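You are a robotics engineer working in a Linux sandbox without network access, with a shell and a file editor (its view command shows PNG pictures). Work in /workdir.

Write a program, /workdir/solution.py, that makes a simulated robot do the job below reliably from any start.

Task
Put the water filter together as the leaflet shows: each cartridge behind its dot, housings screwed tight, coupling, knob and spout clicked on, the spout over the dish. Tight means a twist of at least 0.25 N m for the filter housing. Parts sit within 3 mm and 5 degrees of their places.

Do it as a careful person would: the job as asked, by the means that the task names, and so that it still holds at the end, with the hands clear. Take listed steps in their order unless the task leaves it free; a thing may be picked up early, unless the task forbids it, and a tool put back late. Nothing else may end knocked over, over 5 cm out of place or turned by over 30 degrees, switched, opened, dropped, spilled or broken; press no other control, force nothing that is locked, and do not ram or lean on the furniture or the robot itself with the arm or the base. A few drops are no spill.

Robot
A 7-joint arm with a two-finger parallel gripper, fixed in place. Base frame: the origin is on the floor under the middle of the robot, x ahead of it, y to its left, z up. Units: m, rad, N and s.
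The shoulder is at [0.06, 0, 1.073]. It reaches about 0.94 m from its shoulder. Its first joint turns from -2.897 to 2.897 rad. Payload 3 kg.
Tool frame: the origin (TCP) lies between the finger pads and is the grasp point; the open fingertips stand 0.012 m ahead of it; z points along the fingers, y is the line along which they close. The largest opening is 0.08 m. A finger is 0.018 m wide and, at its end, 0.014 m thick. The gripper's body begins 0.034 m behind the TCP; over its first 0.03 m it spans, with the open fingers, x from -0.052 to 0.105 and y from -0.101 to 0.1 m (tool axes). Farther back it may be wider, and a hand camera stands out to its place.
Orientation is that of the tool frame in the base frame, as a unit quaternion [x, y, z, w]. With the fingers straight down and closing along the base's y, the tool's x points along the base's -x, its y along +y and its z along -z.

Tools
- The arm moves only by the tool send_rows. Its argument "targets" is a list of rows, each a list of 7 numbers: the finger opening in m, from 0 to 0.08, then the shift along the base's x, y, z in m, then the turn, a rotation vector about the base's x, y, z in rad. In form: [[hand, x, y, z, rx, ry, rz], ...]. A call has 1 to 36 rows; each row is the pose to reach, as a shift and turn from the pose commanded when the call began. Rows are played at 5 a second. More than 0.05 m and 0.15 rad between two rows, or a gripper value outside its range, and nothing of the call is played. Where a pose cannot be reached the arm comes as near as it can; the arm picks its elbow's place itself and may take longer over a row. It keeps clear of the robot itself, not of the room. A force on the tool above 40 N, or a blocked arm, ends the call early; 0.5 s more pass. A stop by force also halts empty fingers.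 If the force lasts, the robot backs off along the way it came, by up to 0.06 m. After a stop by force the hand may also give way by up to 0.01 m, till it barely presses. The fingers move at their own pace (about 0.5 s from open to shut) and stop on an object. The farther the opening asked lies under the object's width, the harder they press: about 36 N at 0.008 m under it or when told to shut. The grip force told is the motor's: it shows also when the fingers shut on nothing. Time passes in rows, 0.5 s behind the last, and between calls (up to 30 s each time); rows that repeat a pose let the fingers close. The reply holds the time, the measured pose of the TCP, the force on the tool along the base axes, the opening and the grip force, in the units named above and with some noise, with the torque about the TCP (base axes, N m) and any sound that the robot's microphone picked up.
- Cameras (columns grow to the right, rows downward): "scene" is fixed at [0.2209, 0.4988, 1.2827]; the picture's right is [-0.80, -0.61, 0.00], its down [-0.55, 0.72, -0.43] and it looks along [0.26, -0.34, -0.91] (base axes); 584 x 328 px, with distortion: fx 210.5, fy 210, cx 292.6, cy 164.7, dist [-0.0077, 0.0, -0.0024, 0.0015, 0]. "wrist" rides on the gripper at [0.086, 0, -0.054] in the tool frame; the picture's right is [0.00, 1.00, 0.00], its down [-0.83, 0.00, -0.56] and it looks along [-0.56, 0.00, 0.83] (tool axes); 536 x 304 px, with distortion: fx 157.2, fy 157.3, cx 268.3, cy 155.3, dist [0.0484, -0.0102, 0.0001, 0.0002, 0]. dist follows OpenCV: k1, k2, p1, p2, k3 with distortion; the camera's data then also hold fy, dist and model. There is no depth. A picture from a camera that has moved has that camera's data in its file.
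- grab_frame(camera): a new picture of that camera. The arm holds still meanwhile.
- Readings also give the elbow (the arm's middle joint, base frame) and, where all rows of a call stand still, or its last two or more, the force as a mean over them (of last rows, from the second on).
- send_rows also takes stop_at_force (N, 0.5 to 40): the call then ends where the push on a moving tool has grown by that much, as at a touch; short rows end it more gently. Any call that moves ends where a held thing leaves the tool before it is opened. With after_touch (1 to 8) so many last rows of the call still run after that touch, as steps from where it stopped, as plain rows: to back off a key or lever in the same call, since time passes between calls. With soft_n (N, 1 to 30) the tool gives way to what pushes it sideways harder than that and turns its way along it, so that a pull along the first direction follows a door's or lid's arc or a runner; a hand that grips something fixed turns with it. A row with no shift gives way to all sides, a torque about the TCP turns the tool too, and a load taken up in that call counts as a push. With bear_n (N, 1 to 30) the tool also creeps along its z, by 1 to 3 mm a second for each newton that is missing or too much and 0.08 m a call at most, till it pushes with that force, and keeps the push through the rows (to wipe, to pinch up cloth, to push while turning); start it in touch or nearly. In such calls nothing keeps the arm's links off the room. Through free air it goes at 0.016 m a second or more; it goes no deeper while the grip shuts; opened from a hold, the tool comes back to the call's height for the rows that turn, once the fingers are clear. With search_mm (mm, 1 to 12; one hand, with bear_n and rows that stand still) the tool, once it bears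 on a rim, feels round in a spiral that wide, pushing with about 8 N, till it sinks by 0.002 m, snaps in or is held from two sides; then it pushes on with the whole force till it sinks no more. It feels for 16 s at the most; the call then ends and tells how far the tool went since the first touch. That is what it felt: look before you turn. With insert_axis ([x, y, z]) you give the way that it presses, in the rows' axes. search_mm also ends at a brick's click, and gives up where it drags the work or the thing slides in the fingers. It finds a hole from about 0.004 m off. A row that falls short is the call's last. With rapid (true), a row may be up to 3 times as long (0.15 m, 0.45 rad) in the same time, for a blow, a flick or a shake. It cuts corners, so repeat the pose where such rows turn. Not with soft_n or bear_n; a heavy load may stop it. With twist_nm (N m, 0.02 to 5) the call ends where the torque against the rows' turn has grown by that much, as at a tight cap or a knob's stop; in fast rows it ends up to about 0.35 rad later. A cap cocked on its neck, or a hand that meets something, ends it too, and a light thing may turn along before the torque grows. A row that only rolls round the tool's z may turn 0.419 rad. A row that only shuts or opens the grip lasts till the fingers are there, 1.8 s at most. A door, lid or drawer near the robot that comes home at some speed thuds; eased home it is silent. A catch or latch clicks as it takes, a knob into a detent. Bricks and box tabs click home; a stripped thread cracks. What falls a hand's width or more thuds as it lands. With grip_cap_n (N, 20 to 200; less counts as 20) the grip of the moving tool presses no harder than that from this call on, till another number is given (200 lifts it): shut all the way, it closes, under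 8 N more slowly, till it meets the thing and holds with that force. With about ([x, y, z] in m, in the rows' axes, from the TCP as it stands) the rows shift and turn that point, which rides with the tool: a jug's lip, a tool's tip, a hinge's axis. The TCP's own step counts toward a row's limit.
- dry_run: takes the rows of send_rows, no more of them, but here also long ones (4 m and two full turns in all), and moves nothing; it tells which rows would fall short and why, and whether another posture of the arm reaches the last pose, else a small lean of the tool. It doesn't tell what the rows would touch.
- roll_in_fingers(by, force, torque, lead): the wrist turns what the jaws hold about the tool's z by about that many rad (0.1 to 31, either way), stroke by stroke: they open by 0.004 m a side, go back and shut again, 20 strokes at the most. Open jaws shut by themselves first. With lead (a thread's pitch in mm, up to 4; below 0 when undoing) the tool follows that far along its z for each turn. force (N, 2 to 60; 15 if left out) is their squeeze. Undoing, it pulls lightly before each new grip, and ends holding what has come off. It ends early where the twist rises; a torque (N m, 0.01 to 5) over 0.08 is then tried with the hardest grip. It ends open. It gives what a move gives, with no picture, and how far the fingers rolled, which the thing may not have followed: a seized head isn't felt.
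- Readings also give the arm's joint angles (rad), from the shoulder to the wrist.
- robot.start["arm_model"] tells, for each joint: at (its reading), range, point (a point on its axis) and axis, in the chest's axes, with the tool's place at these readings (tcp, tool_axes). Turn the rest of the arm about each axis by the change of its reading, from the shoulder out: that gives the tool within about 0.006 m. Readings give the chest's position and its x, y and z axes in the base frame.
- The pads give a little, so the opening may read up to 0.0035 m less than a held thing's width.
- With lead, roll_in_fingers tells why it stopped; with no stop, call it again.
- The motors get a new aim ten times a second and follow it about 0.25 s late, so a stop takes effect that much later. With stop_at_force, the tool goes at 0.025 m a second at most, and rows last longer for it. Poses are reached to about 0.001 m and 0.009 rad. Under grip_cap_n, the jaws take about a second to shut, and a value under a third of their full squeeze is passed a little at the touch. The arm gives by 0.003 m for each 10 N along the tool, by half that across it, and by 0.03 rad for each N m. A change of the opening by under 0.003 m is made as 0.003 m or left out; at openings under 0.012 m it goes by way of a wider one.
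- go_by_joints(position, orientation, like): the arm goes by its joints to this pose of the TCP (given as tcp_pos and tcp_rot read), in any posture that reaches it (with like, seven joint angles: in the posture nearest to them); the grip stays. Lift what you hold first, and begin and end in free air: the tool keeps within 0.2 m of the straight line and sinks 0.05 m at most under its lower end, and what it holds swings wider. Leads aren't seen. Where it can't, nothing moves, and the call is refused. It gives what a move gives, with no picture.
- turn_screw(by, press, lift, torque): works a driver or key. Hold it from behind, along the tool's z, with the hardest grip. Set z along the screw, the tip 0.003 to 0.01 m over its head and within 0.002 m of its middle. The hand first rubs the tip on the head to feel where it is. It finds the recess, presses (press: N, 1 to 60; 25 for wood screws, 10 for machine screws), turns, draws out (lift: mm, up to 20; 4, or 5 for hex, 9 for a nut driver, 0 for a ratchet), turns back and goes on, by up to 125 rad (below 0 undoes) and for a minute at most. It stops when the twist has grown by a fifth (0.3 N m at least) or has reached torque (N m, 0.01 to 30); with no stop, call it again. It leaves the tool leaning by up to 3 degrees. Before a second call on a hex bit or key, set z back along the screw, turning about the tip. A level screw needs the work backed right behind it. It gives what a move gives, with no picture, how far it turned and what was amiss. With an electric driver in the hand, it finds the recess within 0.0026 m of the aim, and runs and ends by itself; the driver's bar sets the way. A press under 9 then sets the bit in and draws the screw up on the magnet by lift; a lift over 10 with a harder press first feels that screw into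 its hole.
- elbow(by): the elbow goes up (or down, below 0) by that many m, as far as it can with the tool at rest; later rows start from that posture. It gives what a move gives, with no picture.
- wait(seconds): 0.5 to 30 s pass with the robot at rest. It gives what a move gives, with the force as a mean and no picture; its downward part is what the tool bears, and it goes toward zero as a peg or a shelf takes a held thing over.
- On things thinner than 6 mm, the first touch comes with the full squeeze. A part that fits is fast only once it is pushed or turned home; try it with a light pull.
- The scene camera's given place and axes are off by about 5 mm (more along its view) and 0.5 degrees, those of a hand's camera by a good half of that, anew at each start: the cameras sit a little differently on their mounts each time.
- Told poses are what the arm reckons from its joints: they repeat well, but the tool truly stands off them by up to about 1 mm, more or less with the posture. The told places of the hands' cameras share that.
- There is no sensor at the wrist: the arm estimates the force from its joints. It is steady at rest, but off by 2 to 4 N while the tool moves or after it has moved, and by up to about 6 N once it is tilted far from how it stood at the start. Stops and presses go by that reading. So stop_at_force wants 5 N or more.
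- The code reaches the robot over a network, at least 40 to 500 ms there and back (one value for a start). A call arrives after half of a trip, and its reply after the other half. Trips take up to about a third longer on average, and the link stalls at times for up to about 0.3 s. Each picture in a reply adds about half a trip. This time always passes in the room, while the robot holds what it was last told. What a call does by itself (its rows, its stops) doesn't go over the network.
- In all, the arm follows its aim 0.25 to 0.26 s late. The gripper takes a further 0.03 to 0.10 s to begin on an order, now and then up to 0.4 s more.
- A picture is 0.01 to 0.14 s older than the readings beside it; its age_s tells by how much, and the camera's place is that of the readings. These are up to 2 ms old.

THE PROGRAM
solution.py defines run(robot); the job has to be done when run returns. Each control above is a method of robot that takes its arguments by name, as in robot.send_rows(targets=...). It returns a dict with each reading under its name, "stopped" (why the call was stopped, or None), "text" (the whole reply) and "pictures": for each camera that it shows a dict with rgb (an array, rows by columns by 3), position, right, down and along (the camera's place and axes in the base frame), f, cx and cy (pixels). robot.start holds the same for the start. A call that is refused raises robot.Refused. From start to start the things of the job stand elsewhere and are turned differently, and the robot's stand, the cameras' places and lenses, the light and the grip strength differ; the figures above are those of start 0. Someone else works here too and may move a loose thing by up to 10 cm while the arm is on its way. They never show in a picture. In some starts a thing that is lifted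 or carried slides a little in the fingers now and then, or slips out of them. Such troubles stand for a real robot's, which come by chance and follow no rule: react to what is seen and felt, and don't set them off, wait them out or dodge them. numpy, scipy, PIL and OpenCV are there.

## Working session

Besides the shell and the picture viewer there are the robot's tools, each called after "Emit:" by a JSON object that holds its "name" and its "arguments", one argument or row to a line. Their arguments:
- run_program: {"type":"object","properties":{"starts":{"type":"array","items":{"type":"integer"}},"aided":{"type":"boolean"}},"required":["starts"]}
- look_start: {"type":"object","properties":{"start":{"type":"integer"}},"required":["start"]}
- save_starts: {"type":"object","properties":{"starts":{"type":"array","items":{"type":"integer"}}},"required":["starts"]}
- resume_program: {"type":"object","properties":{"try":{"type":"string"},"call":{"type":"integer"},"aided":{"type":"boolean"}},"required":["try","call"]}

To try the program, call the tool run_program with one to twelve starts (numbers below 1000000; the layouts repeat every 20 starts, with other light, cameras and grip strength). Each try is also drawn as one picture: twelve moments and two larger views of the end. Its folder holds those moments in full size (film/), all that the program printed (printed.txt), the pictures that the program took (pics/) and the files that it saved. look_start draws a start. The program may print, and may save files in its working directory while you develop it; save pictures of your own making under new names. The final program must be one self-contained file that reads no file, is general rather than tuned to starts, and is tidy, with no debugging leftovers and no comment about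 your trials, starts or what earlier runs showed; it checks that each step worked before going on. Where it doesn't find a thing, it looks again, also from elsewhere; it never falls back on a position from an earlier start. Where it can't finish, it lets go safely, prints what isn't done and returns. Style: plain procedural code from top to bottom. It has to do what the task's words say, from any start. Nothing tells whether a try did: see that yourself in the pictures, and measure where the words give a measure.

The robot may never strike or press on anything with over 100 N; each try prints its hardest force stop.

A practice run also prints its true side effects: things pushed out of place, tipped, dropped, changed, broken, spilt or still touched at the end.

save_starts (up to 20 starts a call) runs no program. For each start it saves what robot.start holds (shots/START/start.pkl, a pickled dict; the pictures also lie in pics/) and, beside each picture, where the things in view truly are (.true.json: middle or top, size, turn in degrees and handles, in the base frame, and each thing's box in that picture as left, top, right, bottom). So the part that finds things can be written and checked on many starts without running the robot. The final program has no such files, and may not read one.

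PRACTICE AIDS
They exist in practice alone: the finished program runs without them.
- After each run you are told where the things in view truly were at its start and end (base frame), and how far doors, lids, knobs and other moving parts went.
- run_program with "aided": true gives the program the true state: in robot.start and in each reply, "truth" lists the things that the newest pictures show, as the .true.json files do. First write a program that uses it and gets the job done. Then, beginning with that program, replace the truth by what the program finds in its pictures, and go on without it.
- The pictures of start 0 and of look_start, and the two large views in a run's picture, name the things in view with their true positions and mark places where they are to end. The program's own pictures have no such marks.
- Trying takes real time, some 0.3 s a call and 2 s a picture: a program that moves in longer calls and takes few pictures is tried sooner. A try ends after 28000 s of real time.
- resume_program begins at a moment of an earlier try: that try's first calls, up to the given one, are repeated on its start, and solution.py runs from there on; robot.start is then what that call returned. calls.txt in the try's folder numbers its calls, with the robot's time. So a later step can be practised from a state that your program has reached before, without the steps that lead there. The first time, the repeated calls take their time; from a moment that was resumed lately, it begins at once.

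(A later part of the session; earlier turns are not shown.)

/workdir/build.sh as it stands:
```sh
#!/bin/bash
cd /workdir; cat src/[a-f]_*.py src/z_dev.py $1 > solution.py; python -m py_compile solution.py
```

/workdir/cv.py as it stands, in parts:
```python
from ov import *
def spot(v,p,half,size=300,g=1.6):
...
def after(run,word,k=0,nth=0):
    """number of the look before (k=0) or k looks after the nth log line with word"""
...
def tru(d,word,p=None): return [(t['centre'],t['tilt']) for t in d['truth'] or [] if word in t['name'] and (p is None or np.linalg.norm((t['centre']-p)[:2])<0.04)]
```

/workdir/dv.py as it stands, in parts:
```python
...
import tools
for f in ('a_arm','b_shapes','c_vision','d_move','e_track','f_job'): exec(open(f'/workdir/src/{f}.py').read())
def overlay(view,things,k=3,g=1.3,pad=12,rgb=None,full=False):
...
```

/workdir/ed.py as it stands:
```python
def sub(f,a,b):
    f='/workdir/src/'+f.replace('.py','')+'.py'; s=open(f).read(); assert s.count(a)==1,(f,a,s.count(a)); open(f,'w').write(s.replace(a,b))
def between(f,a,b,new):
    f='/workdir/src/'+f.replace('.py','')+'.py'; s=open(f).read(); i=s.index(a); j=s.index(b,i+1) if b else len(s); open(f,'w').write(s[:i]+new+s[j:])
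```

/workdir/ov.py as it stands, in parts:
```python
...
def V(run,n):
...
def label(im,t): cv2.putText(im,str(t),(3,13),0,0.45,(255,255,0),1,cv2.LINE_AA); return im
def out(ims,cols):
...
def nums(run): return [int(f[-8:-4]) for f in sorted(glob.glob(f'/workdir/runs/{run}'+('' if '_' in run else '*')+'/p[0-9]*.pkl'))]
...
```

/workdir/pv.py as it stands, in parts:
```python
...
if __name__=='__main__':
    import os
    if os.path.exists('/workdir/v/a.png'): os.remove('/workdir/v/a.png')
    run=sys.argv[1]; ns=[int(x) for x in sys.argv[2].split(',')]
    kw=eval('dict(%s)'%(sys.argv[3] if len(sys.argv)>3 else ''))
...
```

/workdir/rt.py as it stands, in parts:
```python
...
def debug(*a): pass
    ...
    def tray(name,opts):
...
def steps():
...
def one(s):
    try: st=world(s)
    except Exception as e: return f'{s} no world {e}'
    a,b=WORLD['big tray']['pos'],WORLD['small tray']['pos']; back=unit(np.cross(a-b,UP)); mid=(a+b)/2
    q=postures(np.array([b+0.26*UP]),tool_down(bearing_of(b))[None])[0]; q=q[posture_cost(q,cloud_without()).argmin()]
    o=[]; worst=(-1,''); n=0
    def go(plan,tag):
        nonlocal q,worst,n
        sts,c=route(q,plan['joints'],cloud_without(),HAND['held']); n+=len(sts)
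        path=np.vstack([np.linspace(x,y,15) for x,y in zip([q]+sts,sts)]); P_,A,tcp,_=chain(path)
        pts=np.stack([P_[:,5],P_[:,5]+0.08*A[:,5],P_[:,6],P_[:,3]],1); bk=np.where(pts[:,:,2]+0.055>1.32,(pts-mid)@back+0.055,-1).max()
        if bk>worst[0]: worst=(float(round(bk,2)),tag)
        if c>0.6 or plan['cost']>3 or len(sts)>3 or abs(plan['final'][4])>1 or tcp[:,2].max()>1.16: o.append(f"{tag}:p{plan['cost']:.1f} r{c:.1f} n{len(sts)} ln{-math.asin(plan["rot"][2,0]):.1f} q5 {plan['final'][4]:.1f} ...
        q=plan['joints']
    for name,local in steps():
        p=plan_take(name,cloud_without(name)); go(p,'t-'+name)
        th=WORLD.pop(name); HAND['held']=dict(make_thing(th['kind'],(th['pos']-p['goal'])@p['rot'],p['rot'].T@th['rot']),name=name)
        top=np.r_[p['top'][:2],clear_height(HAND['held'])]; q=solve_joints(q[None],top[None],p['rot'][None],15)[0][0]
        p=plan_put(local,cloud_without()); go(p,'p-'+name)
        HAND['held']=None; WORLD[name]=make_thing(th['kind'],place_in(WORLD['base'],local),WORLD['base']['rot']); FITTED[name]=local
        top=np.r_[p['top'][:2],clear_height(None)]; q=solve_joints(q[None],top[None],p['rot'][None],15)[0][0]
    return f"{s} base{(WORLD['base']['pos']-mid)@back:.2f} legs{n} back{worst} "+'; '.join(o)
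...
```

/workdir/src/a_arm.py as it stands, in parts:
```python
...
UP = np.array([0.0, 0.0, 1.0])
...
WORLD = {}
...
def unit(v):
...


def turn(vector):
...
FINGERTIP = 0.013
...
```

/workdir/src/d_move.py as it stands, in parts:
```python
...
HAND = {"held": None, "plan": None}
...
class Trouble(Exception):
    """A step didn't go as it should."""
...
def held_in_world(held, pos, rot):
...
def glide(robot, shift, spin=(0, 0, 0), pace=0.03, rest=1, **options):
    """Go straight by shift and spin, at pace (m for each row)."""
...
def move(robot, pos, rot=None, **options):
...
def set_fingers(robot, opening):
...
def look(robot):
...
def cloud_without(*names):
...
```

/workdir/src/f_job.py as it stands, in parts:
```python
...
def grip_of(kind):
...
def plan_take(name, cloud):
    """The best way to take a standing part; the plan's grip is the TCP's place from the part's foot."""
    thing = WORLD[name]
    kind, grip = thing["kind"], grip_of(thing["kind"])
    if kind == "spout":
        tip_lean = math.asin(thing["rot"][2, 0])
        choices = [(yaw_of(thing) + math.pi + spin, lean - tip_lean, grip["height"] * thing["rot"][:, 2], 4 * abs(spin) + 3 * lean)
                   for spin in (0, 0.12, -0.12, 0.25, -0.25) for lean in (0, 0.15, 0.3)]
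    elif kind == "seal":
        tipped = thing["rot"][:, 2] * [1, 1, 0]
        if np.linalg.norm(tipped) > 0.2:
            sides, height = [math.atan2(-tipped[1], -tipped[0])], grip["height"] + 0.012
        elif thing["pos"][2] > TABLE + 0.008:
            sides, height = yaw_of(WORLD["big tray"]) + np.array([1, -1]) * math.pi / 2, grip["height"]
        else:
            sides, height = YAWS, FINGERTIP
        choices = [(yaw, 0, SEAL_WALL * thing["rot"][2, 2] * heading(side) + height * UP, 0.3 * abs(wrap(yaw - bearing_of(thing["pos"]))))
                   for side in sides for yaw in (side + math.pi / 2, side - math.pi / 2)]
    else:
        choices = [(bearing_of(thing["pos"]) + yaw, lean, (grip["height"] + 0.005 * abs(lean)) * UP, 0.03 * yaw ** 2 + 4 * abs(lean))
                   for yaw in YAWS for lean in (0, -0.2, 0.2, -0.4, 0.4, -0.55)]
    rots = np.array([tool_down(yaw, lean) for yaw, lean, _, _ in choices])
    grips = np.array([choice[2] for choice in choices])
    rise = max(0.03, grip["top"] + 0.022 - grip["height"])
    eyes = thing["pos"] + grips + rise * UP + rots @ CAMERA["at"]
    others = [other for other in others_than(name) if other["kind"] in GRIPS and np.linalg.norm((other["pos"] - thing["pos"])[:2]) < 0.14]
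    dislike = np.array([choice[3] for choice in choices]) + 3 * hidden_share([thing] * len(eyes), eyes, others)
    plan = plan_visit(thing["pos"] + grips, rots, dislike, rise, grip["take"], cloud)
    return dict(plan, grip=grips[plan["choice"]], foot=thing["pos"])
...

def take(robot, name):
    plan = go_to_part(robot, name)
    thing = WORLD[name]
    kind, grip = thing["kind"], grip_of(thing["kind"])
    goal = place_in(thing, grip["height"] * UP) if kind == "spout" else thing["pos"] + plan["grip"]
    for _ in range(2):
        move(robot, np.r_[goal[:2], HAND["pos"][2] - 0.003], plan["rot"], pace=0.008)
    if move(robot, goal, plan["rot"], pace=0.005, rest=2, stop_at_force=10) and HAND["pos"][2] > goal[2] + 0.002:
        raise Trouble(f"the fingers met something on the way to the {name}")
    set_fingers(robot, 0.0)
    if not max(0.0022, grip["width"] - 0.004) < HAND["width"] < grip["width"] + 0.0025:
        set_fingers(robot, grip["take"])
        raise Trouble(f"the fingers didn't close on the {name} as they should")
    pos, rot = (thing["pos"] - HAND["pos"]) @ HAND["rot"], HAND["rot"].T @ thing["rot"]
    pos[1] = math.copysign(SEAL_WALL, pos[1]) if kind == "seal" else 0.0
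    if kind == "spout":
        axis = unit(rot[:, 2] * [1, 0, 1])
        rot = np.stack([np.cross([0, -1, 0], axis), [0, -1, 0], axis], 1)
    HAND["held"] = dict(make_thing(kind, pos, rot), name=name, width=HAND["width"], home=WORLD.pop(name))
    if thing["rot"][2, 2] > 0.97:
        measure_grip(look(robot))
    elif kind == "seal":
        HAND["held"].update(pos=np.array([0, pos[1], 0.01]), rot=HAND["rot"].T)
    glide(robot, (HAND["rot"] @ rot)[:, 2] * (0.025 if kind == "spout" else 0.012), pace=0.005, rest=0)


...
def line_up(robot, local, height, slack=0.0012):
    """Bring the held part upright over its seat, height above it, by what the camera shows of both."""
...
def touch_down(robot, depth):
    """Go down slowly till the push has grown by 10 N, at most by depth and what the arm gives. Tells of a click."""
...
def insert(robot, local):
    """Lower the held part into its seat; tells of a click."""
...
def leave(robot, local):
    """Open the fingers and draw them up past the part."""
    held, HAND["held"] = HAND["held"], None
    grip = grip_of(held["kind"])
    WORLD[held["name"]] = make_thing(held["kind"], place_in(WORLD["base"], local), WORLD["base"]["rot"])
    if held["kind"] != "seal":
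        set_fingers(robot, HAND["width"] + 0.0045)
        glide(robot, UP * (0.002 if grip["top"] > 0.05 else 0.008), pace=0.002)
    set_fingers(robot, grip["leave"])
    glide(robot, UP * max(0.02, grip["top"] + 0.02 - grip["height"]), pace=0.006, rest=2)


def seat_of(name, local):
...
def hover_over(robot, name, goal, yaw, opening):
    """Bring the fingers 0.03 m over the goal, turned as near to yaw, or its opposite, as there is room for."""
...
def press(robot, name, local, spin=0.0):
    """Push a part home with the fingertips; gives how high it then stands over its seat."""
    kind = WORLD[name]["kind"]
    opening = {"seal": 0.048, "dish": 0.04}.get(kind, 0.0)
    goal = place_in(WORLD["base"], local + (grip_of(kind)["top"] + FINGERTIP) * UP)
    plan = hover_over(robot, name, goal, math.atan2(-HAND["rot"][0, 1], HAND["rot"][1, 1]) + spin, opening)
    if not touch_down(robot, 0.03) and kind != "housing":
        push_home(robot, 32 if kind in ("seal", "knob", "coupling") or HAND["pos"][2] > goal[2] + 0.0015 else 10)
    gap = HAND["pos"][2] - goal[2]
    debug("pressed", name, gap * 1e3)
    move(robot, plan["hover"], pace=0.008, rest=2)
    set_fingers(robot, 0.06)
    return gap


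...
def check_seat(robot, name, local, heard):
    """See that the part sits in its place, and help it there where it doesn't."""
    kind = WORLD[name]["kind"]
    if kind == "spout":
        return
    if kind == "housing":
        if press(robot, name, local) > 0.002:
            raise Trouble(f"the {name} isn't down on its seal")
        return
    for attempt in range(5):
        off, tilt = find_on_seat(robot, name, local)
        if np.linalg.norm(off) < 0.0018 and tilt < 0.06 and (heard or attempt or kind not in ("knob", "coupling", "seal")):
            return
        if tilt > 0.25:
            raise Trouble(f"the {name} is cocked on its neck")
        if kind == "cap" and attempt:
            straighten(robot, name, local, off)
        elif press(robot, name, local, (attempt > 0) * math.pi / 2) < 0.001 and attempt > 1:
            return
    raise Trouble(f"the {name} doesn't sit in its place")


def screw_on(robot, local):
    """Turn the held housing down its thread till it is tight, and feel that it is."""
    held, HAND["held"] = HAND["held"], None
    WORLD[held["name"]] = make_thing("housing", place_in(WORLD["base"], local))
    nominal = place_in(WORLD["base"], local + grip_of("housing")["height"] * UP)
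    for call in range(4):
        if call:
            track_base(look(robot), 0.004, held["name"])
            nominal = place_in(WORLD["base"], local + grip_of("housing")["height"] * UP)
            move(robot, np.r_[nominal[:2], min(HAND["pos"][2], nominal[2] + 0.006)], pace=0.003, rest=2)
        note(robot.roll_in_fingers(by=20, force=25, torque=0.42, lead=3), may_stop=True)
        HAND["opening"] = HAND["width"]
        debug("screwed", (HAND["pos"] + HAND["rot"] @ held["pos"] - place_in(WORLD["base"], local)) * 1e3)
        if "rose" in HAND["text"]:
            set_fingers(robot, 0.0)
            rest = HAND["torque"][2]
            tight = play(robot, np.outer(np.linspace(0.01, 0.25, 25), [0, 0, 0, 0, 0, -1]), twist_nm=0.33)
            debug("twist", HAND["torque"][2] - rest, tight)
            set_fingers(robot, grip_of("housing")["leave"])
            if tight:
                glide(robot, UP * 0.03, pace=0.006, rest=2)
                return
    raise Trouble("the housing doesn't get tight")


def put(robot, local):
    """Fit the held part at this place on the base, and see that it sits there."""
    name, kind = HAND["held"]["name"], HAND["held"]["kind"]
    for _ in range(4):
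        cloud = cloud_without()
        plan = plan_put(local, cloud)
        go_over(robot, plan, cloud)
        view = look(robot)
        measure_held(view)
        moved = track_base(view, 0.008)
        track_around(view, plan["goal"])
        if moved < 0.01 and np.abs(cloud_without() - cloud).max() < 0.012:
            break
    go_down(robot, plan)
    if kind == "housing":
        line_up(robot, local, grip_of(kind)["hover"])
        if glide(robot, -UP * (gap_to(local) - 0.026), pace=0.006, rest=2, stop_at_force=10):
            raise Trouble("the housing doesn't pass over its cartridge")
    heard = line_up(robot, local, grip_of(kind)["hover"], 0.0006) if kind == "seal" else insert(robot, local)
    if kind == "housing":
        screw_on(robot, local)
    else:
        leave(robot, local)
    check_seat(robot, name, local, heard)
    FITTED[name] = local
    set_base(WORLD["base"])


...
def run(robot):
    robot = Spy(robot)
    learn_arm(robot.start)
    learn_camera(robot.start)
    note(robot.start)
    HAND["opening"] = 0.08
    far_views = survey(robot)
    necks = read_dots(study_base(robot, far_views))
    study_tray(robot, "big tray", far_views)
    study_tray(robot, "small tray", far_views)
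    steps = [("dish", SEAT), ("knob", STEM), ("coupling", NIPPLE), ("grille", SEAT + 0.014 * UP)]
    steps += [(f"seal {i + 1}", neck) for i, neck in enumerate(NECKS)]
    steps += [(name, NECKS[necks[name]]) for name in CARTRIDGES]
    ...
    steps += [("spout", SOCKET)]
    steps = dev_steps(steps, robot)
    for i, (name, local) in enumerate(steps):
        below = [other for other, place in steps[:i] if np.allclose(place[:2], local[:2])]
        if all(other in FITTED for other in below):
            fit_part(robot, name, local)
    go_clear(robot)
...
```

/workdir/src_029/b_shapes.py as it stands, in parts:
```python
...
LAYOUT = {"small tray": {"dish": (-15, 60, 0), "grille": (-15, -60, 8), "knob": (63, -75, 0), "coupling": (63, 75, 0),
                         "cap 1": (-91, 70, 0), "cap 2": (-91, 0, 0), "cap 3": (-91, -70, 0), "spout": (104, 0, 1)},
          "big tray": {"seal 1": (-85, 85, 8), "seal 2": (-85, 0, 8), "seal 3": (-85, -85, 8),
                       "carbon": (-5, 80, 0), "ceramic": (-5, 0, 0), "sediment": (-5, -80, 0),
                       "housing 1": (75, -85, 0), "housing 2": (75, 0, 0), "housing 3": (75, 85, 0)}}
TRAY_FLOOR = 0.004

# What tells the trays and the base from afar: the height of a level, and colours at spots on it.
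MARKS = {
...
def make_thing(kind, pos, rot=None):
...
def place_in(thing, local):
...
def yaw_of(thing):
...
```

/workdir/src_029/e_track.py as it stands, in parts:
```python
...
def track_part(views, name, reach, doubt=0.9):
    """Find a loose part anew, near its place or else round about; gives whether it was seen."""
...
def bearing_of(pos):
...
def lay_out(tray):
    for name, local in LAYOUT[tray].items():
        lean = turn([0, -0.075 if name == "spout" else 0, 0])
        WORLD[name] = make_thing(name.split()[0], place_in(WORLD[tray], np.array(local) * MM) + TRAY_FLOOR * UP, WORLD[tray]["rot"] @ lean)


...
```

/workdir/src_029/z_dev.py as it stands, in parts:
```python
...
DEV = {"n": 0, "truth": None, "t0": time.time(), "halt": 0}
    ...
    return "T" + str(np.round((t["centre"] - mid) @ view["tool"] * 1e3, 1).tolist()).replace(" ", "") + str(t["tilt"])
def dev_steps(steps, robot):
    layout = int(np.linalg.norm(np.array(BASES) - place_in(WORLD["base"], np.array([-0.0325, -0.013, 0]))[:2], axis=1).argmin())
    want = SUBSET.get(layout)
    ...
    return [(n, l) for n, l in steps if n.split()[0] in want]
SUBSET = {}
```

View /workdir/v/a.png

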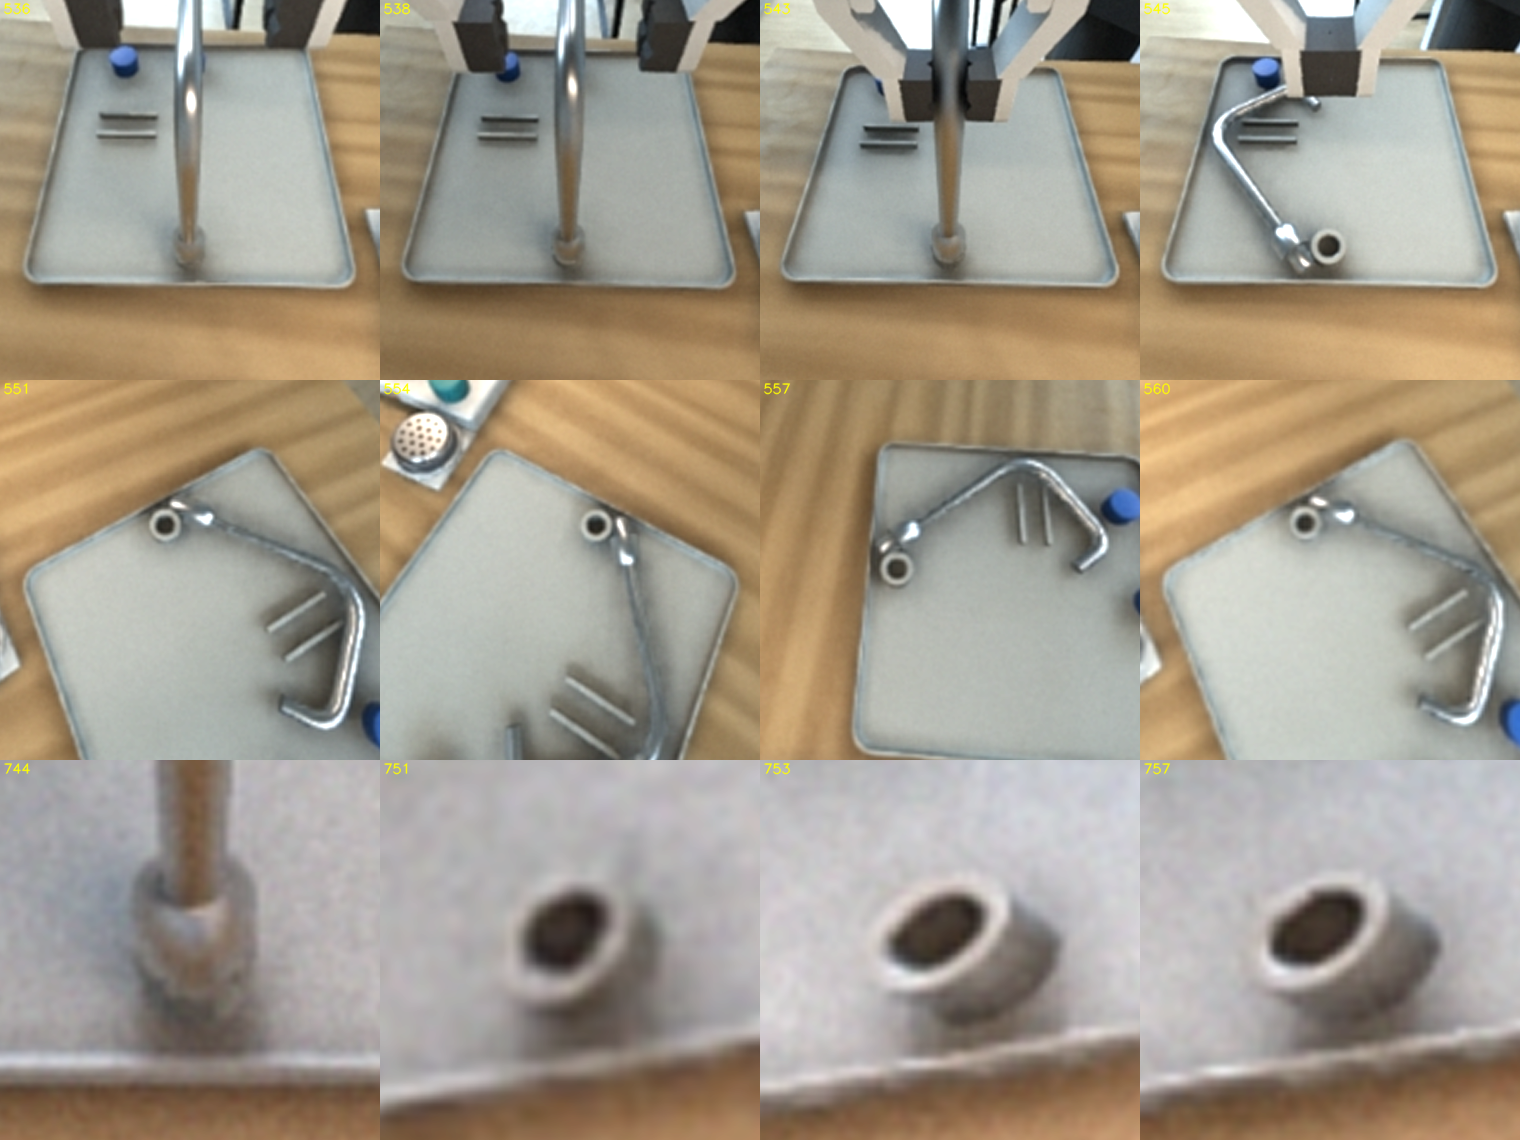

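```bash
cd /workdir && python - <<'E'
s=open('rt.py').read()
s=s.replace("    a,b=WORLD","    import os\n    WORLD['spout']['rot']=turn(UP*float(os.environ.get('SP',0)))@WORLD['spout']['rot']\n    a,b=WORLD")
s=s.replace("    for name,local in steps():\n","    for name,local in steps():\n        if os.environ.get('SMALL') and name not in LAYOUT['small tray']:\n            th=WORLD[name]; WORLD[name]=make_thing(th['kind'],place_in(WORLD['base'],local),WORLD['base']['rot']); continue\n")
open('rt.py','w').write(s)
E
sed -i 's/for lean in (0, -0.2, 0.2, -0.4, 0.4, -0.55)/for lean in (0, -0.2, 0.2, -0.4, 0.4, -0.55, -0.7)/' src/f_job.py; time SMALL=1 SP=2.8 OMP_NUM_THREADS=1 OPENBLAS_NUM_THREADS=1 python rt.py 1 5 7 10 11 13 18 19
```

```text
1 base0.15 legs16 back(0.14, 'p-spout') 
5 base0.12 legs16 back(0.14, 'p-spout') t-cap 2:p2.5 r0.0 n1 ln-0.0 q5 -1.1 z0.98
7 base0.10 legs16 back(0.12, 'p-spout') t-dish:p4.4 r0.0 n1 ln-0.0 q5 1.0 z0.98; t-cap 1:p4.7 r0.0 n1 ln-0.6 q5 0.0 z0.95; t-cap 2:p3.1 r0.0 n1 ln-0.5 q5 -0.2 z0.96; t-cap 3:p3.3 r0.0 n1 ln-0.2 q5 -0.7 z0.97
10 base0.15 legs16 back(0.14, 'p-spout') 
11 base0.14 legs18 back(0.19, 't-cap 1') t-dish:p3.9 r0.0 n1 ln-0.2 q5 1.0 z0.98; t-cap 1:p5.6 r0.7 n2 ln-0.6 q5 1.1 z1.08; t-cap 2:p4.3 r0.0 n1 ln-0.6 q5 -0.0 z0.97
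13 base0.15 legs16 back(0.14, 'p-spout') 
18 base0.15 legs16 back(0.14, 'p-spout') t-dish:p3.1 r0.0 n1 ln-0.0 q5 -1.2 z0.98; t-cap 1:p3.3 r0.0 n1 ln-0.6 q5 -0.2 z0.95
19 base0.10 legs16 back(0.12, 'p-spout') t-dish:p4.3 r0.0 n1 ln-0.0 q5 1.0 z0.98; t-cap 1:p4.6 r0.0 n1 ln-0.6 q5 0.0 z0.95; t-cap 2:p4.2 r0.0 n1 ln-0.5 q5 0.0 z0.99
real	1m4.769s
user	1m57.124s
sys	0m2.210s
```

```bash
cd /workdir
cat > t.py <<'E'
from ed import *
sub('f_job','def take(robot, name):\n','def grasp(robot, name):\n')
sub('f_job','''    glide(robot, (HAND["rot"] @ rot)[:, 2] * (0.025 if kind == "spout" else 0.012), pace=0.005, rest=0)
''','''

def take(robot, name):
    grasp(robot, name)
    held = HAND["held"]
    glide(robot, (HAND["rot"] @ held["rot"])[:, 2] * (0.025 if held["kind"] == "spout" else 0.012), pace=0.005, rest=0)


def swivel_spout(robot):
    """Turn the spout in its holder, so that it no longer reaches over the parts on its tray."""
    grasp(robot, "spout")
    held = HAND["held"]
    foot, facing = held_in_world(held, HAND["pos"], HAND["rot"])["pos"], yaw_of(held["home"])
    for spin, lean in ((0, 0), (-1.4, 0), (-2.8, 0), (-2.8, SPOUT_LEAN)):
        rot = turn(UP * (facing + spin)) @ turn([0, -lean, 0]) @ held["rot"].T
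        move(robot, foot - rot @ held["pos"], rot, pace=0.004)
    HAND["held"], WORLD["spout"] = None, held_in_world(held, HAND["pos"], HAND["rot"])
    set_fingers(robot, HAND["width"] + 0.0045)
    set_fingers(robot, grip_of("spout")["leave"])
    glide(robot, UP * 0.047, pace=0.008, rest=2)
    if not track_part([look(robot)], "spout", 0.008):
        WORLD["spout"]["lost"] = True
''')
sub('b_shapes','TRAY_FLOOR = 0.004\n','TRAY_FLOOR = 0.004\nSPOUT_LEAN = 0.075\n')
sub('e_track','-0.075 if name','-SPOUT_LEAN if name')
sub('f_job','''    steps = dev_steps(steps, robot)
''','''    steps = dev_steps(steps, robot)
    if max(plan_take(name, cloud_without(name, "dish", "grille"))["cost"] for name in ("dish", "cap 1", "cap 2")) > 2:
        debug("===== swivel")
        swivel_spout(robot)
''')
sub('f_job','''    for call in range(4):
        if call:''','''    if HAND["rot"][2, 2] > -0.998:
        set_fingers(robot, HAND["width"] + 0.0045)
        set_fingers(robot, grip_of("housing")["leave"])
        glide(robot, UP * 0.03, pace=0.006, rest=2)
        hover_over(robot, held["name"], nominal + 0.008 * UP, bearing_of(nominal), grip_of("housing")["leave"])
        move(robot, nominal + 0.008 * UP, pace=0.005, rest=2, stop_at_force=10)
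    for call in range(4):
        if call:''')
sub('f_job','''        set_fingers(robot, HAND["width"] + 0.0045)
        glide(robot, UP * (0.002 if grip["top"] > 0.05 else 0.008), pace=0.002)
''','''        set_fingers(robot, HAND["width"] + 0.0045)
        glide(robot, UP * (0.002 if grip["top"] > 0.05 else 0.008), pace=0.002)
    elif DEV["variant"] < 2:
        set_fingers(robot, HAND["width"] + 0.0033)
        look(robot); seal_truth("narrow", local)
''')
sub('f_job','''    heard = line_up(robot, local, grip_of(kind)["hover"], 0.0006) if kind == "seal" else insert(robot, local)
''','''    if kind == "seal":
        DEV["variant"] = (int(name[-1]) + DEV["layout"]) % 3; debug("variant", DEV["variant"])
        outward = -unit(HAND["rot"] @ HAND["held"]["pos"] * [1, 1, 0]) @ WORLD["base"]["rot"]
        heard = line_up(robot, local + 0.0005 * (DEV["variant"] == 1) * outward, grip_of(kind)["hover"], 0.0006)
    else:
        heard = insert(robot, local)
''')
sub('f_job','''    opening = {"seal": 0.048, "dish": 0.04}.get(kind, 0.0)
    goal = place_in(WORLD["base"], local + (grip_of(kind)["top"] + FINGERTIP) * UP)
    plan = hover_over(robot, name, goal, math.atan2(-HAND["rot"][0, 1], HAND["rot"][1, 1]) + spin, opening)
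''','''    opening = {"seal": 0.034, "dish": 0.04}.get(kind, 0.0)
    goal = place_in(WORLD["base"], local + (grip_of(kind)["top"] + FINGERTIP) * UP)
    tipped = WORLD[name]["rot"][:2, 2]
    yaw = math.atan2(-HAND["rot"][0, 1], HAND["rot"][1, 1]) + spin
    plan = hover_over(robot, name, goal, math.atan2(tipped[0], -tipped[1]) if np.linalg.norm(tipped) > 0.07 else yaw, opening)
    if kind == "seal":
        touch_down(robot, 0.02)
        debug("rim", (HAND["pos"][2] - goal[2]) * 1e3 + 4)
        glide(robot, -UP * 0.002, pace=0.001, rest=2)
        set_fingers(robot, 0.048)
        debug("spread", (HAND["pos"][2] - goal[2]) * 1e3 + 4)
        look(robot); seal_truth("spread", local)
''')
sub('f_job','''        if tilt > 0.25:
            raise Trouble(f"the {name} is cocked on its neck")
''','')
sub('f_job','''    if not touch_down(robot, 0.03) and kind != "housing":''','''    if not touch_down(robot, HAND["pos"][2] - goal[2]) and kind != "housing":''')
sub('z_dev','def dev_steps','''def seal_truth(tag, local):
    seat = place_in(WORLD["base"], local)
    debug(tag, [(np.round((t["centre"] - seat) * 1e3 - [0, 0, 2], 0).tolist(), t["tilt"]) for t in DEV["truth"] or [] if "seal" in t["name"] and np.linalg.norm(t["centre"] - seat) < 0.04])
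def dev_steps''')
between('z_dev','SUBSET = ',None,'SUBSET = {6:("seal",),11:("seal","dish"),8:("seal",),10:("seal","dish"),19:("seal","dish"),7:("seal","dish")}\n')
E
python t.py && ./build.sh
```

```text
(no output)
```

Emit:
{"name": "run_program", "arguments": {
  "starts": [6,11,8,10,19],
  "aided": true
}}

```text
start 6: the program ran to its end; ended at 338 s after 236 calls; force stops 0; side effects: none; picture: runs/030_start6/film.png
truly, at the start (base frame, m): water filter base middle [0.584, 0.148, 0.744], turned -73.0 degrees; housing seal middle [0.414, 0.59, 0.734], turned -6.0 degrees; sediment cartridge middle [0.477, 0.418, 0.775], turned -6.0 degrees; cartridge cap middle [0.404, -0.151, 0.733], turned 4.0 degrees; housing seal middle [0.405, 0.505, 0.734], turned -6.0 degrees; carbon cartridge middle [0.493, 0.577, 0.775], turned -6.0 degrees; cartridge cap middle [0.408, -0.221, 0.733], turned 4.0 degrees; housing seal middle [0.397, 0.421, 0.734], turned -6.0 degrees; ceramic cartridge middle [0.485, 0.497, 0.775], turned -6.0 degrees; cartridge cap middle [0.413, -0.291, 0.733], turned 4.0 degrees; drip dish middle [0.48, -0.157, 0.733], turned 4.0 degrees; drip grille middle [0.488, -0.276, 0.736], turned 4.0 degrees; filter housing middle [0.573, 0.574, 0.79], turned -6.0 degrees; filter housing middle [0.564, 0.489, 0.79], turned -6.0 degrees; filter housing middle [0.556, 0.405, 0.79], turned -6.0 degrees; inlet coupling middle [0.557, -0.137, 0.738], turned 4.0 degrees
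truly, at the end (base frame, m): water filter base middle [0.583, 0.147, 0.744], turned -73.0 degrees; housing seal middle [0.588, 0.245, 0.752], turned -13.0 degrees; sediment cartridge middle [0.477, 0.418, 0.775], turned -6.0 degrees; cartridge cap middle [0.404, -0.151, 0.733], turned 4.0 degrees; housing seal middle [0.611, 0.169, 0.752], turned -12.0 degrees; carbon cartridge middle [0.493, 0.577, 0.775], turned -6.0 degrees; cartridge cap middle [0.408, -0.221, 0.733], turned 4.0 degrees; housing seal middle [0.634, 0.092, 0.752], turned 46.0 degrees; ceramic cartridge middle [0.485, 0.497, 0.775], turned -6.0 degrees; cartridge cap middle [0.413, -0.291, 0.733], turned 4.0 degrees; drip dish middle [0.48, -0.157, 0.733], turned 4.0 degrees; drip grille middle [0.488, -0.276, 0.736], turned 4.0 degrees; filter housing middle [0.573, 0.574, 0.79], turned -6.0 degrees; filter housing middle [0.564, 0.489, 0.79], turned -6.0 degrees; filter housing middle [0.556, 0.405, 0.79], turned -6.0 degrees; inlet coupling middle [0.557, -0.137, 0.738], turned 4.0 degrees
The water filter is put together.

start 11: the program ran to its end; ended at 461 s after 269 calls; force stops 1, the hardest at 40 N; side effects: none; picture: runs/030_start11/film.png
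truly, at the start (base frame, m): water filter base middle [0.436, 0.255, 0.744], turned -94.0 degrees; housing seal middle [0.249, 0.664, 0.734], turned 3.0 degrees; sediment cartridge middle [0.339, 0.504, 0.775], turned 3.0 degrees; cartridge cap middle [0.232, -0.012, 0.733], turned 2.0 degrees; housing seal middle [0.254, 0.579, 0.734], turned 3.0 degrees; carbon cartridge middle [0.329, 0.664, 0.775], turned 3.0 degrees; cartridge cap middle [0.234, -0.082, 0.733], turned 2.0 degrees; housing seal middle [0.259, 0.494, 0.734], turned 3.0 degrees; ceramic cartridge middle [0.334, 0.584, 0.775], turned 3.0 degrees; cartridge cap middle [0.237, -0.152, 0.733], turned 2.0 degrees; drip dish middle [0.309, -0.02, 0.733], turned 2.0 degrees; drip grille middle [0.312, -0.14, 0.736], turned 2.0 degrees; filter housing middle [0.408, 0.673, 0.79], turned 3.0 degrees; filter housing middle [0.414, 0.589, 0.79], turned 3.0 degrees; filter housing middle [0.419, 0.504, 0.79], turned 3.0 degrees; inlet coupling middle [0.386, -0.002, 0.738], turned 2.0 degrees
truly, at the end (base frame, m): water filter base middle [0.437, 0.256, 0.744], turned -94.0 degrees; housing seal middle [0.477, 0.346, 0.752], turned -35.0 degrees; sediment cartridge middle [0.339, 0.504, 0.775], turned 3.0 degrees; cartridge cap middle [0.233, -0.012, 0.733], turned 2.0 degrees; housing seal middle [0.471, 0.266, 0.752], turned 22.0 degrees; carbon cartridge middle [0.329, 0.664, 0.775], turned 3.0 degrees; cartridge cap middle [0.236, -0.082, 0.733], turned 2.0 degrees; housing seal middle [0.458, 0.177, 0.764], turned -34.0 degrees; ceramic cartridge middle [0.334, 0.584, 0.775], turned 3.0 degrees; cartridge cap middle [0.238, -0.152, 0.733], turned 2.0 degrees; drip dish middle [0.382, 0.13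, 0.737], turned 47.0 degrees; drip grille middle [0.313, -0.14, 0.736], turned 2.0 degrees; filter housing middle [0.408, 0.673, 0.79], turned 3.0 degrees; filter housing middle [0.414, 0.589, 0.79], turned 3.0 degrees; filter housing middle [0.419, 0.504, 0.79], turned 3.0 degrees; inlet coupling middle [0.387, -0.002, 0.738], turned 2.0 degrees
seal 3: the seal 3 isn't on its seat
seal 3: the seal 3 isn't to be found
seal 3: the seal 3 isn't to be found
Not done: seal 3

start 8: the program ran to its end; ended at 326 s after 197 calls; force stops 1, the hardest at 40 N; side effects: none; picture: runs/030_start8/film.png
truly, at the start (base frame, m): water filter base middle [0.421, 0.429, 0.744], turned -37.0 degrees; housing seal middle [-0.018, 0.587, 0.734], turned 43.0 degrees; sediment cartridge middle [0.153, 0.52, 0.775], turned 43.0 degrees; cartridge cap middle [0.453, 0.103, 0.733], turned 48.0 degrees; housing seal middle [0.04, 0.525, 0.734], turned 43.0 degrees; carbon cartridge middle [0.045, 0.638, 0.775], turned 43.0 degrees; cartridge cap middle [0.505, 0.057, 0.733], turned 48.0 degrees; housing seal middle [0.098, 0.462, 0.734], turned 43.0 degrees; ceramic cartridge middle [0.099, 0.579, 0.775], turned 43.0 degrees; cartridge cap middle [0.558, 0.01, 0.733], turned 48.0 degrees; drip dish middle [0.511, 0.153, 0.733], turned 48.0 degrees; drip grille middle [0.601, 0.074, 0.736], turned 48.0 degrees; filter housing middle [0.1, 0.696, 0.79], turned 43.0 degrees; filter housing middle [0.158, 0.633, 0.79], turned 43.0 degrees; filter housing middle [0.215, 0.571, 0.79], turned 43.0 degrees; inlet coupling middle [0.552, 0.222, 0.738], turned 48.0 degrees
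truly, at the end (base frame, m): water filter base middle [0.421, 0.429, 0.744], turned -37.0 degrees; housing seal middle [0.366, 0.512, 0.752], turned 19.0 degrees; sediment cartridge middle [0.153, 0.52, 0.775], turned 43.0 degrees; cartridge cap middle [0.453, 0.103, 0.733], turned 48.0 degrees; housing seal middle [0.431, 0.464, 0.752], turned 83.0 degrees; carbon cartridge middle [0.045, 0.638, 0.775], turned 43.0 degrees; cartridge cap middle [0.505, 0.057, 0.733], turned 48.0 degrees; housing seal middle [0.515, 0.394, 0.763], turned 19.0 degrees; ceramic cartridge middle [0.099, 0.579, 0.775], turned 43.0 degrees; cartridge cap middle [0.558, 0.01, 0.733], turned 48.0 degrees; drip dish middle [0.511, 0.153, 0.733], turned 48.0 degrees; drip grille middle [0.601, 0.074, 0.736], turned 48.0 degrees; filter housing middle [0.1, 0.696, 0.79], turned 43.0 degrees; filter housing middle [0.158, 0.633, 0.79], turned 43.0 degrees; filter housing middle [0.215, 0.571, 0.79], turned 43.0 degrees; inlet coupling middle [0.552, 0.222, 0.738], turned 48.0 degrees
seal 3: the seal 3 slipped out of the fingers
seal 3: the seal 3 isn't to be found
seal 3: the seal 3 isn't to be found
Not done: seal 3

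start 10: the program ran to its end; ended at 406 s after 296 calls; force stops 2, the hardest at 42 N; side effects: none; picture: runs/030_start10/film.png
truly, at the start (base frame, m): water filter base middle [0.451, 0.155, 0.744], turned -98.0 degrees; housing seal middle [0.249, 0.567, 0.734], turned 4.0 degrees; sediment cartridge middle [0.341, 0.409, 0.775], turned 4.0 degrees; cartridge cap middle [0.241, -0.148, 0.733], turned 7.0 degrees; housing seal middle [0.255, 0.483, 0.734], turned 4.0 degrees; carbon cartridge middle [0.329, 0.568, 0.775], turned 4.0 degrees; cartridge cap middle [0.249, -0.217, 0.733], turned 7.0 degrees; housing seal middle [0.262, 0.398, 0.734], turned 4.0 degrees; ceramic cartridge middle [0.335, 0.489, 0.775], turned 4.0 degrees; cartridge cap middle [0.258, -0.287, 0.733], turned 7.0 degrees; drip dish middle [0.317, -0.148, 0.733], turned 7.0 degrees; drip grille middle [0.332, -0.268, 0.736], turned 7.0 degrees; filter housing middle [0.408, 0.579, 0.79], turned 4.0 degrees; filter housing middle [0.415, 0.495, 0.79], turned 4.0 degrees; filter housing middle [0.421, 0.41, 0.79], turned 4.0 degrees; inlet coupling middle [0.393, -0.124, 0.738], turned 7.0 degrees
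truly, at the end (base frame, m): water filter base middle [0.451, 0.155, 0.744], turned -98.0 degrees; housing seal middle [0.497, 0.243, 0.752], turned -36.0 degrees; sediment cartridge middle [0.341, 0.409, 0.775], turned 4.0 degrees; cartridge cap middle [0.242, -0.147, 0.733], turned 7.0 degrees; housing seal middle [0.486, 0.164, 0.752], turned -38.0 degrees; carbon cartridge middle [0.329, 0.568, 0.775], turned 4.0 degrees; cartridge cap middle [0.251, -0.217, 0.733], turned 7.0 degrees; housing seal middle [0.475, 0.085, 0.752], turned -131.0 degrees; ceramic cartridge middle [0.335, 0.489, 0.775], turned 4.0 degrees; cartridge cap middle [0.259, -0.286, 0.733], turned 7.0 degrees; drip dish middle [0.388, 0.036, 0.737], turned 30.0 degrees; drip grille middle [0.333, -0.267, 0.736], turned 7.0 degrees; filter housing middle [0.408, 0.579, 0.79], turned 4.0 degrees; filter housing middle [0.415, 0.495, 0.79], turned 4.0 degrees; filter housing middle [0.421, 0.41, 0.79], turned 4.0 degrees; inlet coupling middle [0.394, -0.123, 0.738], turned 7.0 degrees
seal 3: the seal 3 slipped out of the fingers
The water filter is put together.

start 19: the program ran to its end; ended at 419 s after 283 calls; force stops 0; side effects: none; picture: runs/030_start19/film.png
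truly, at the start (base frame, m): water filter base middle [0.401, 0.295, 0.744], turned -84.0 degrees; housing seal middle [0.251, 0.701, 0.734], turned -1.0 degrees; sediment cartridge middle [0.329, 0.535, 0.775], turned -1.0 degrees; cartridge cap middle [0.247, 0.013, 0.733], turned -2.0 degrees; housing seal middle [0.25, 0.616, 0.734], turned -1.0 degrees; carbon cartridge middle [0.331, 0.695, 0.775], turned -1.0 degrees; cartridge cap middle [0.244, -0.057, 0.733], turned -2.0 degrees; housing seal middle [0.249, 0.531, 0.734], turned -1.0 degrees; ceramic cartridge middle [0.33, 0.615, 0.775], turned -1.0 degrees; cartridge cap middle [0.241, -0.127, 0.733], turned -2.0 degrees; drip dish middle [0.322, 0.0, 0.733], turned -2.0 degrees; drip grille middle [0.318, -0.119, 0.736], turned -2.0 degrees; filter housing middle [0.411, 0.699, 0.79], turned -1.0 degrees; filter housing middle [0.41, 0.614, 0.79], turned -1.0 degrees; filter housing middle [0.409, 0.529, 0.79], turned -1.0 degrees; inlet coupling middle [0.401, 0.012, 0.738], turned -2.0 degrees
truly, at the end (base frame, m): water filter base middle [0.401, 0.295, 0.744], turned -84.0 degrees; housing seal middle [0.423, 0.392, 0.752], turned 37.0 degrees; sediment cartridge middle [0.329, 0.535, 0.775], turned -1.0 degrees; cartridge cap middle [0.249, 0.013, 0.733], turned -2.0 degrees; housing seal middle [0.433, 0.312, 0.752], turned 35.0 degrees; carbon cartridge middle [0.331, 0.695, 0.775], turned -1.0 degrees; cartridge cap middle [0.247, -0.057, 0.733], turned -2.0 degrees; housing seal middle [0.442, 0.232, 0.752], turned 38.0 degrees; ceramic cartridge middle [0.33, 0.615, 0.775], turned -1.0 degrees; cartridge cap middle [0.244, -0.127, 0.733], turned -2.0 degrees; drip dish middle [0.371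, 0.163, 0.737], turned 4.0 degrees; drip grille middle [0.321, -0.119, 0.736], turned -2.0 degrees; filter housing middle [0.411, 0.699, 0.79], turned -1.0 degrees; filter housing middle [0.41, 0.614, 0.79], turned -1.0 degrees; filter housing middle [0.409, 0.529, 0.79], turned -1.0 degrees; inlet coupling middle [0.403, 0.013, 0.738], turned -2.0 degrees
The water filter is put together.
```

```bash
cd /workdir; for s in 6 11 8 10 19; do echo "--- $s: $(grep -hE "^    (over seat seal|pressed seal|variant|narrow|spread|rim|TROUBLE|=====)|passed its|thud" runs/030_start$s/log.txt | sed 's/^ *//; s/over seat seal ./seen/; s/pressed seal ./P/; s/\.0//g; s/, /,/g; s/^\(#[0-9]*\).*\(thud\|passed its limit at [0-9]*\).*/\1 \2/' | tr '\n' ';' | sed 's/=====/\n =/g')"; done
```

```text
--- 6: 
 = seal 1;variant 1;narrow [([-0,-1,12],6)];seen [0,-0.2,11.3] 7 0.72;rim 17.8;spread 17.9;spread [([0,-1,12],5)];P -0.4;seen [0.7,0.4,0.2] 0 0.7;
 = seal 2;variant 2;seen [0.5,-0.8,10.9] 16 0.69;rim 20.5;spread 19.4;spread [([0,-1,10],13)];P 2.5;seen [-0,0.1,9.7] 16 0.67;rim 17.6;spread 17.6;spread [([0,-1,9],12)];P -0.4;seen [0.8,0.3,0.1] 0 0.71;
 = seal 3;variant 0;narrow [([1,-0,15],2)];seen [0.3,0.3,14.8] 1 0.73;rim 17.7;spread 17.7;spread [([0,-0,14],0)];P -0.4;seen [0.7,0.1,0] 0 0.72;
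--- 11: 
 = swivel;
 = dish;
 = seal 1;variant 0;narrow [([-1,0,18],2)];seen [0.5,-0.3,14.1] 0 0.68;rim 16.7;spread 16.5;spread [([-1,-0,13],2)];P -1.2;seen [0.8,0,0] 0 0.71;
 = seal 2;variant 1;narrow [([-1,0,11],22)];seen [0.6,-0.8,10.5] 23 0.7;rim 20.9;spread 20.9;spread [([0,-0,13],12)];P 1.4;seen [0.3,-0.1,10] 17 0.74;rim 19.7;spread 18.3;spread [([-0,0,9],11)];#203 passed its limit at 40;P -1.1;seen [0.7,-0.4,0.1] 0 0.7;
 = seal 3;variant 2;seen [-0.3,-1.2,7.3] 16 0.14;TROUBLE the seal 3 isn't on its seat;
 = seal 3;TROUBLE the seal 3 isn't to be found;
 = seal 3;TROUBLE the seal 3 isn't to be found;
--- 8: 
 = seal 1;variant 0;narrow [([-0,0,12],12)];seen [-1.1,0.1,12.8] 8 0.69;rim 17.5;spread 17.5;spread [([0,1,10],8)];#79 passed its limit at 40;P -0.8;seen [-0.6,0.9,-0.4] 0 0.74;
 = seal 2;variant 1;narrow [([1,1,14],4)];seen [-0.3,0.1,13.8] 1 0.7;rim 17.2;spread 17.2;spread [([1,0,14],1)];P -0.5;seen [0.3,0.4,0.6] 0 0.71;
 = seal 3;TROUBLE the seal 3 slipped out of the fingers;
 = seal 3;TROUBLE the seal 3 isn't to be found;
 = seal 3;TROUBLE the seal 3 isn't to be found;
--- 10: 
 = swivel;
 = dish;
 = seal 1;variant 2;seen [-0.6,-0.5,15.6] 1 0.73;rim 17.4;spread 17.6;spread [([-1,-0,14],0)];P -0.8;seen [0.5,0.7,0.3] 0 0.7;
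 = seal 2;variant 0;narrow [([-1,1,19],1)];seen [0.3,0.2,14.8] 1 0.74;rim 17.5;spread 17.6;spread [([-0,1,14],0)];#216 passed its limit at 42;P -0.4;seen [0.6,-0.2,0.2] 0 0.7;
 = seal 3;#235 thud;TROUBLE the seal 3 slipped out of the fingers;
 = seal 3;variant 1;narrow [([-0,-0,12],1)];seen [0,-0.5,11.9] 0 0.72;#272 passed its limit at 40;rim 17.6;spread 17.4;spread [([0,-0,12],1)];P -0.6;seen [0.6,-0.2,0.2] 0 0.7;
--- 19: 
 = swivel;
 = dish;
 = seal 1;variant 2;seen [-0.2,0.3,14.4] 7 0.71;rim 19.8;spread 19.8;spread [([1,1,14],6)];P -0.8;seen [0.7,0.3,-0.2] 0 0.69;
 = seal 2;variant 0;narrow [([1,-1,14],7)];seen [0.5,-0.8,13.8] 8 0.71;rim 19.6;spread 19.7;spread [([1,-1,14],7)];P -0.6;seen [0.9,0,-0.3] 0 0.69;
 = seal 3;variant 1;narrow [([-0,-1,11],17)];seen [0.3,0.1,10.2] 16 0.71;rim 21.6;spread 21.7;spread [([-0,-0,11],17)];P -0.9;seen [0.6,0.2,-0.3] 0 0.69;
```

```bash
cd /workdir
cat > t.py <<'E'
from cv import *
ims=[]
for r,w,p in (('030_start11',"isn't on its seat",[0.458,0.177,0.764]),('030_start8','slipped',[0.515,0.394,0.763]),('029_start10',"isn't on its seat",[0.486,0.164,0.76]),('029_start5','slipped',[0.277,0.461,0.731])):
    n0=after(r,w,0); N=nums(r); i=N.index(n0)
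    for n in N[i-1:i+4]:
        v,d=V(r,n); t=tru(d,'seal',np.array(p))
        ims.append(label(spot(v,np.array(p),0.06,300,1.4),f'{r[4:]} {n} {t[0][1] if t else ""}'))
    print(r,n0,t)
out(ims,5)
E
python t.py; export W=150; grep -n -B9 "slipped" runs/030_start8/log.txt | cut -c1-170 | sed 's/ T\[[^]]*\]//'; grep -n -B3 "slipped" runs/030_start10/log.txt | cut -c1-150| sed 's/ T\[[^]]*\]//'
```

```text
030_start11 241 [([0.458, 0.177, 0.764], 28)]
030_start8 168 [([0.515, 0.394, 0.763], 24)]
029_start10 199 [([0.479, 0.157, 0.764], 28)]
029_start5 276 [([0.275, 0.461, 0.731], 12)]
292-#164 send_  t276 p[0.0806, 0.479, 0.7741] F[-0.4, -0.2, -0.7] w0.0043 q stops so far: 1, the hardest at 40 N
293-#165 send_  t278 p[0.0801, 0.479, 0.9487] F[0.1, -0.3, 0.4] w0.0043 q stops so far: 1, the hardest at 40 N
294-    travel 0 1
295-#166 go_by  t281 p[0.4698, 0.417, 0.9476] F[0.2, 0.4, -0.2] w0.0042 q[0.8, 0.3, 0.0, 2.1, -0.0, 0.8, -0.6] stops so far: 1, the hardest at 40 N
296-#167 send_  t282 p[0.4699, 0.4172, 0.9489] F[-0.1, -0.4, -0.1] w0.0042 q stops so far: 1, the hardest at 40 N
297-#168 look
298-    held [-0.0, 0.0, -0.0] [0.006, -0.002, 0.0] 0.94 0.78 0.781
299-    base [0.0, -0.0] -0.16 0.7
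300-#169 send_  t285 p[0.4695, 0.418, 0.8231] F[-0.8, -1.1, 0.6] w0.0 q stops so far: 1, the hardest at 40 N | stopped in row 7: the held thing left t
301:    TROUBLE the seal 3 slipped out of the fingers
415-#234 send_  t326 p[0.2602, 0.4212, 0.9481] F[-0.9, 0.1, 0.3] w0.0046 q stops so far: 1, the hardest at 42 N
416-    travel 0 1
417-#235 go_by  t328 p[0.4288, 0.2619, 0.9485] F[2.5, -4.9, 0.2] w0.0 q[0.7, -0.1, -0.1, 2.5, -0.0, 0.7, 1.0] heard: thud | stops 
418:    TROUBLE the seal 3 slipped out of the fingers
```

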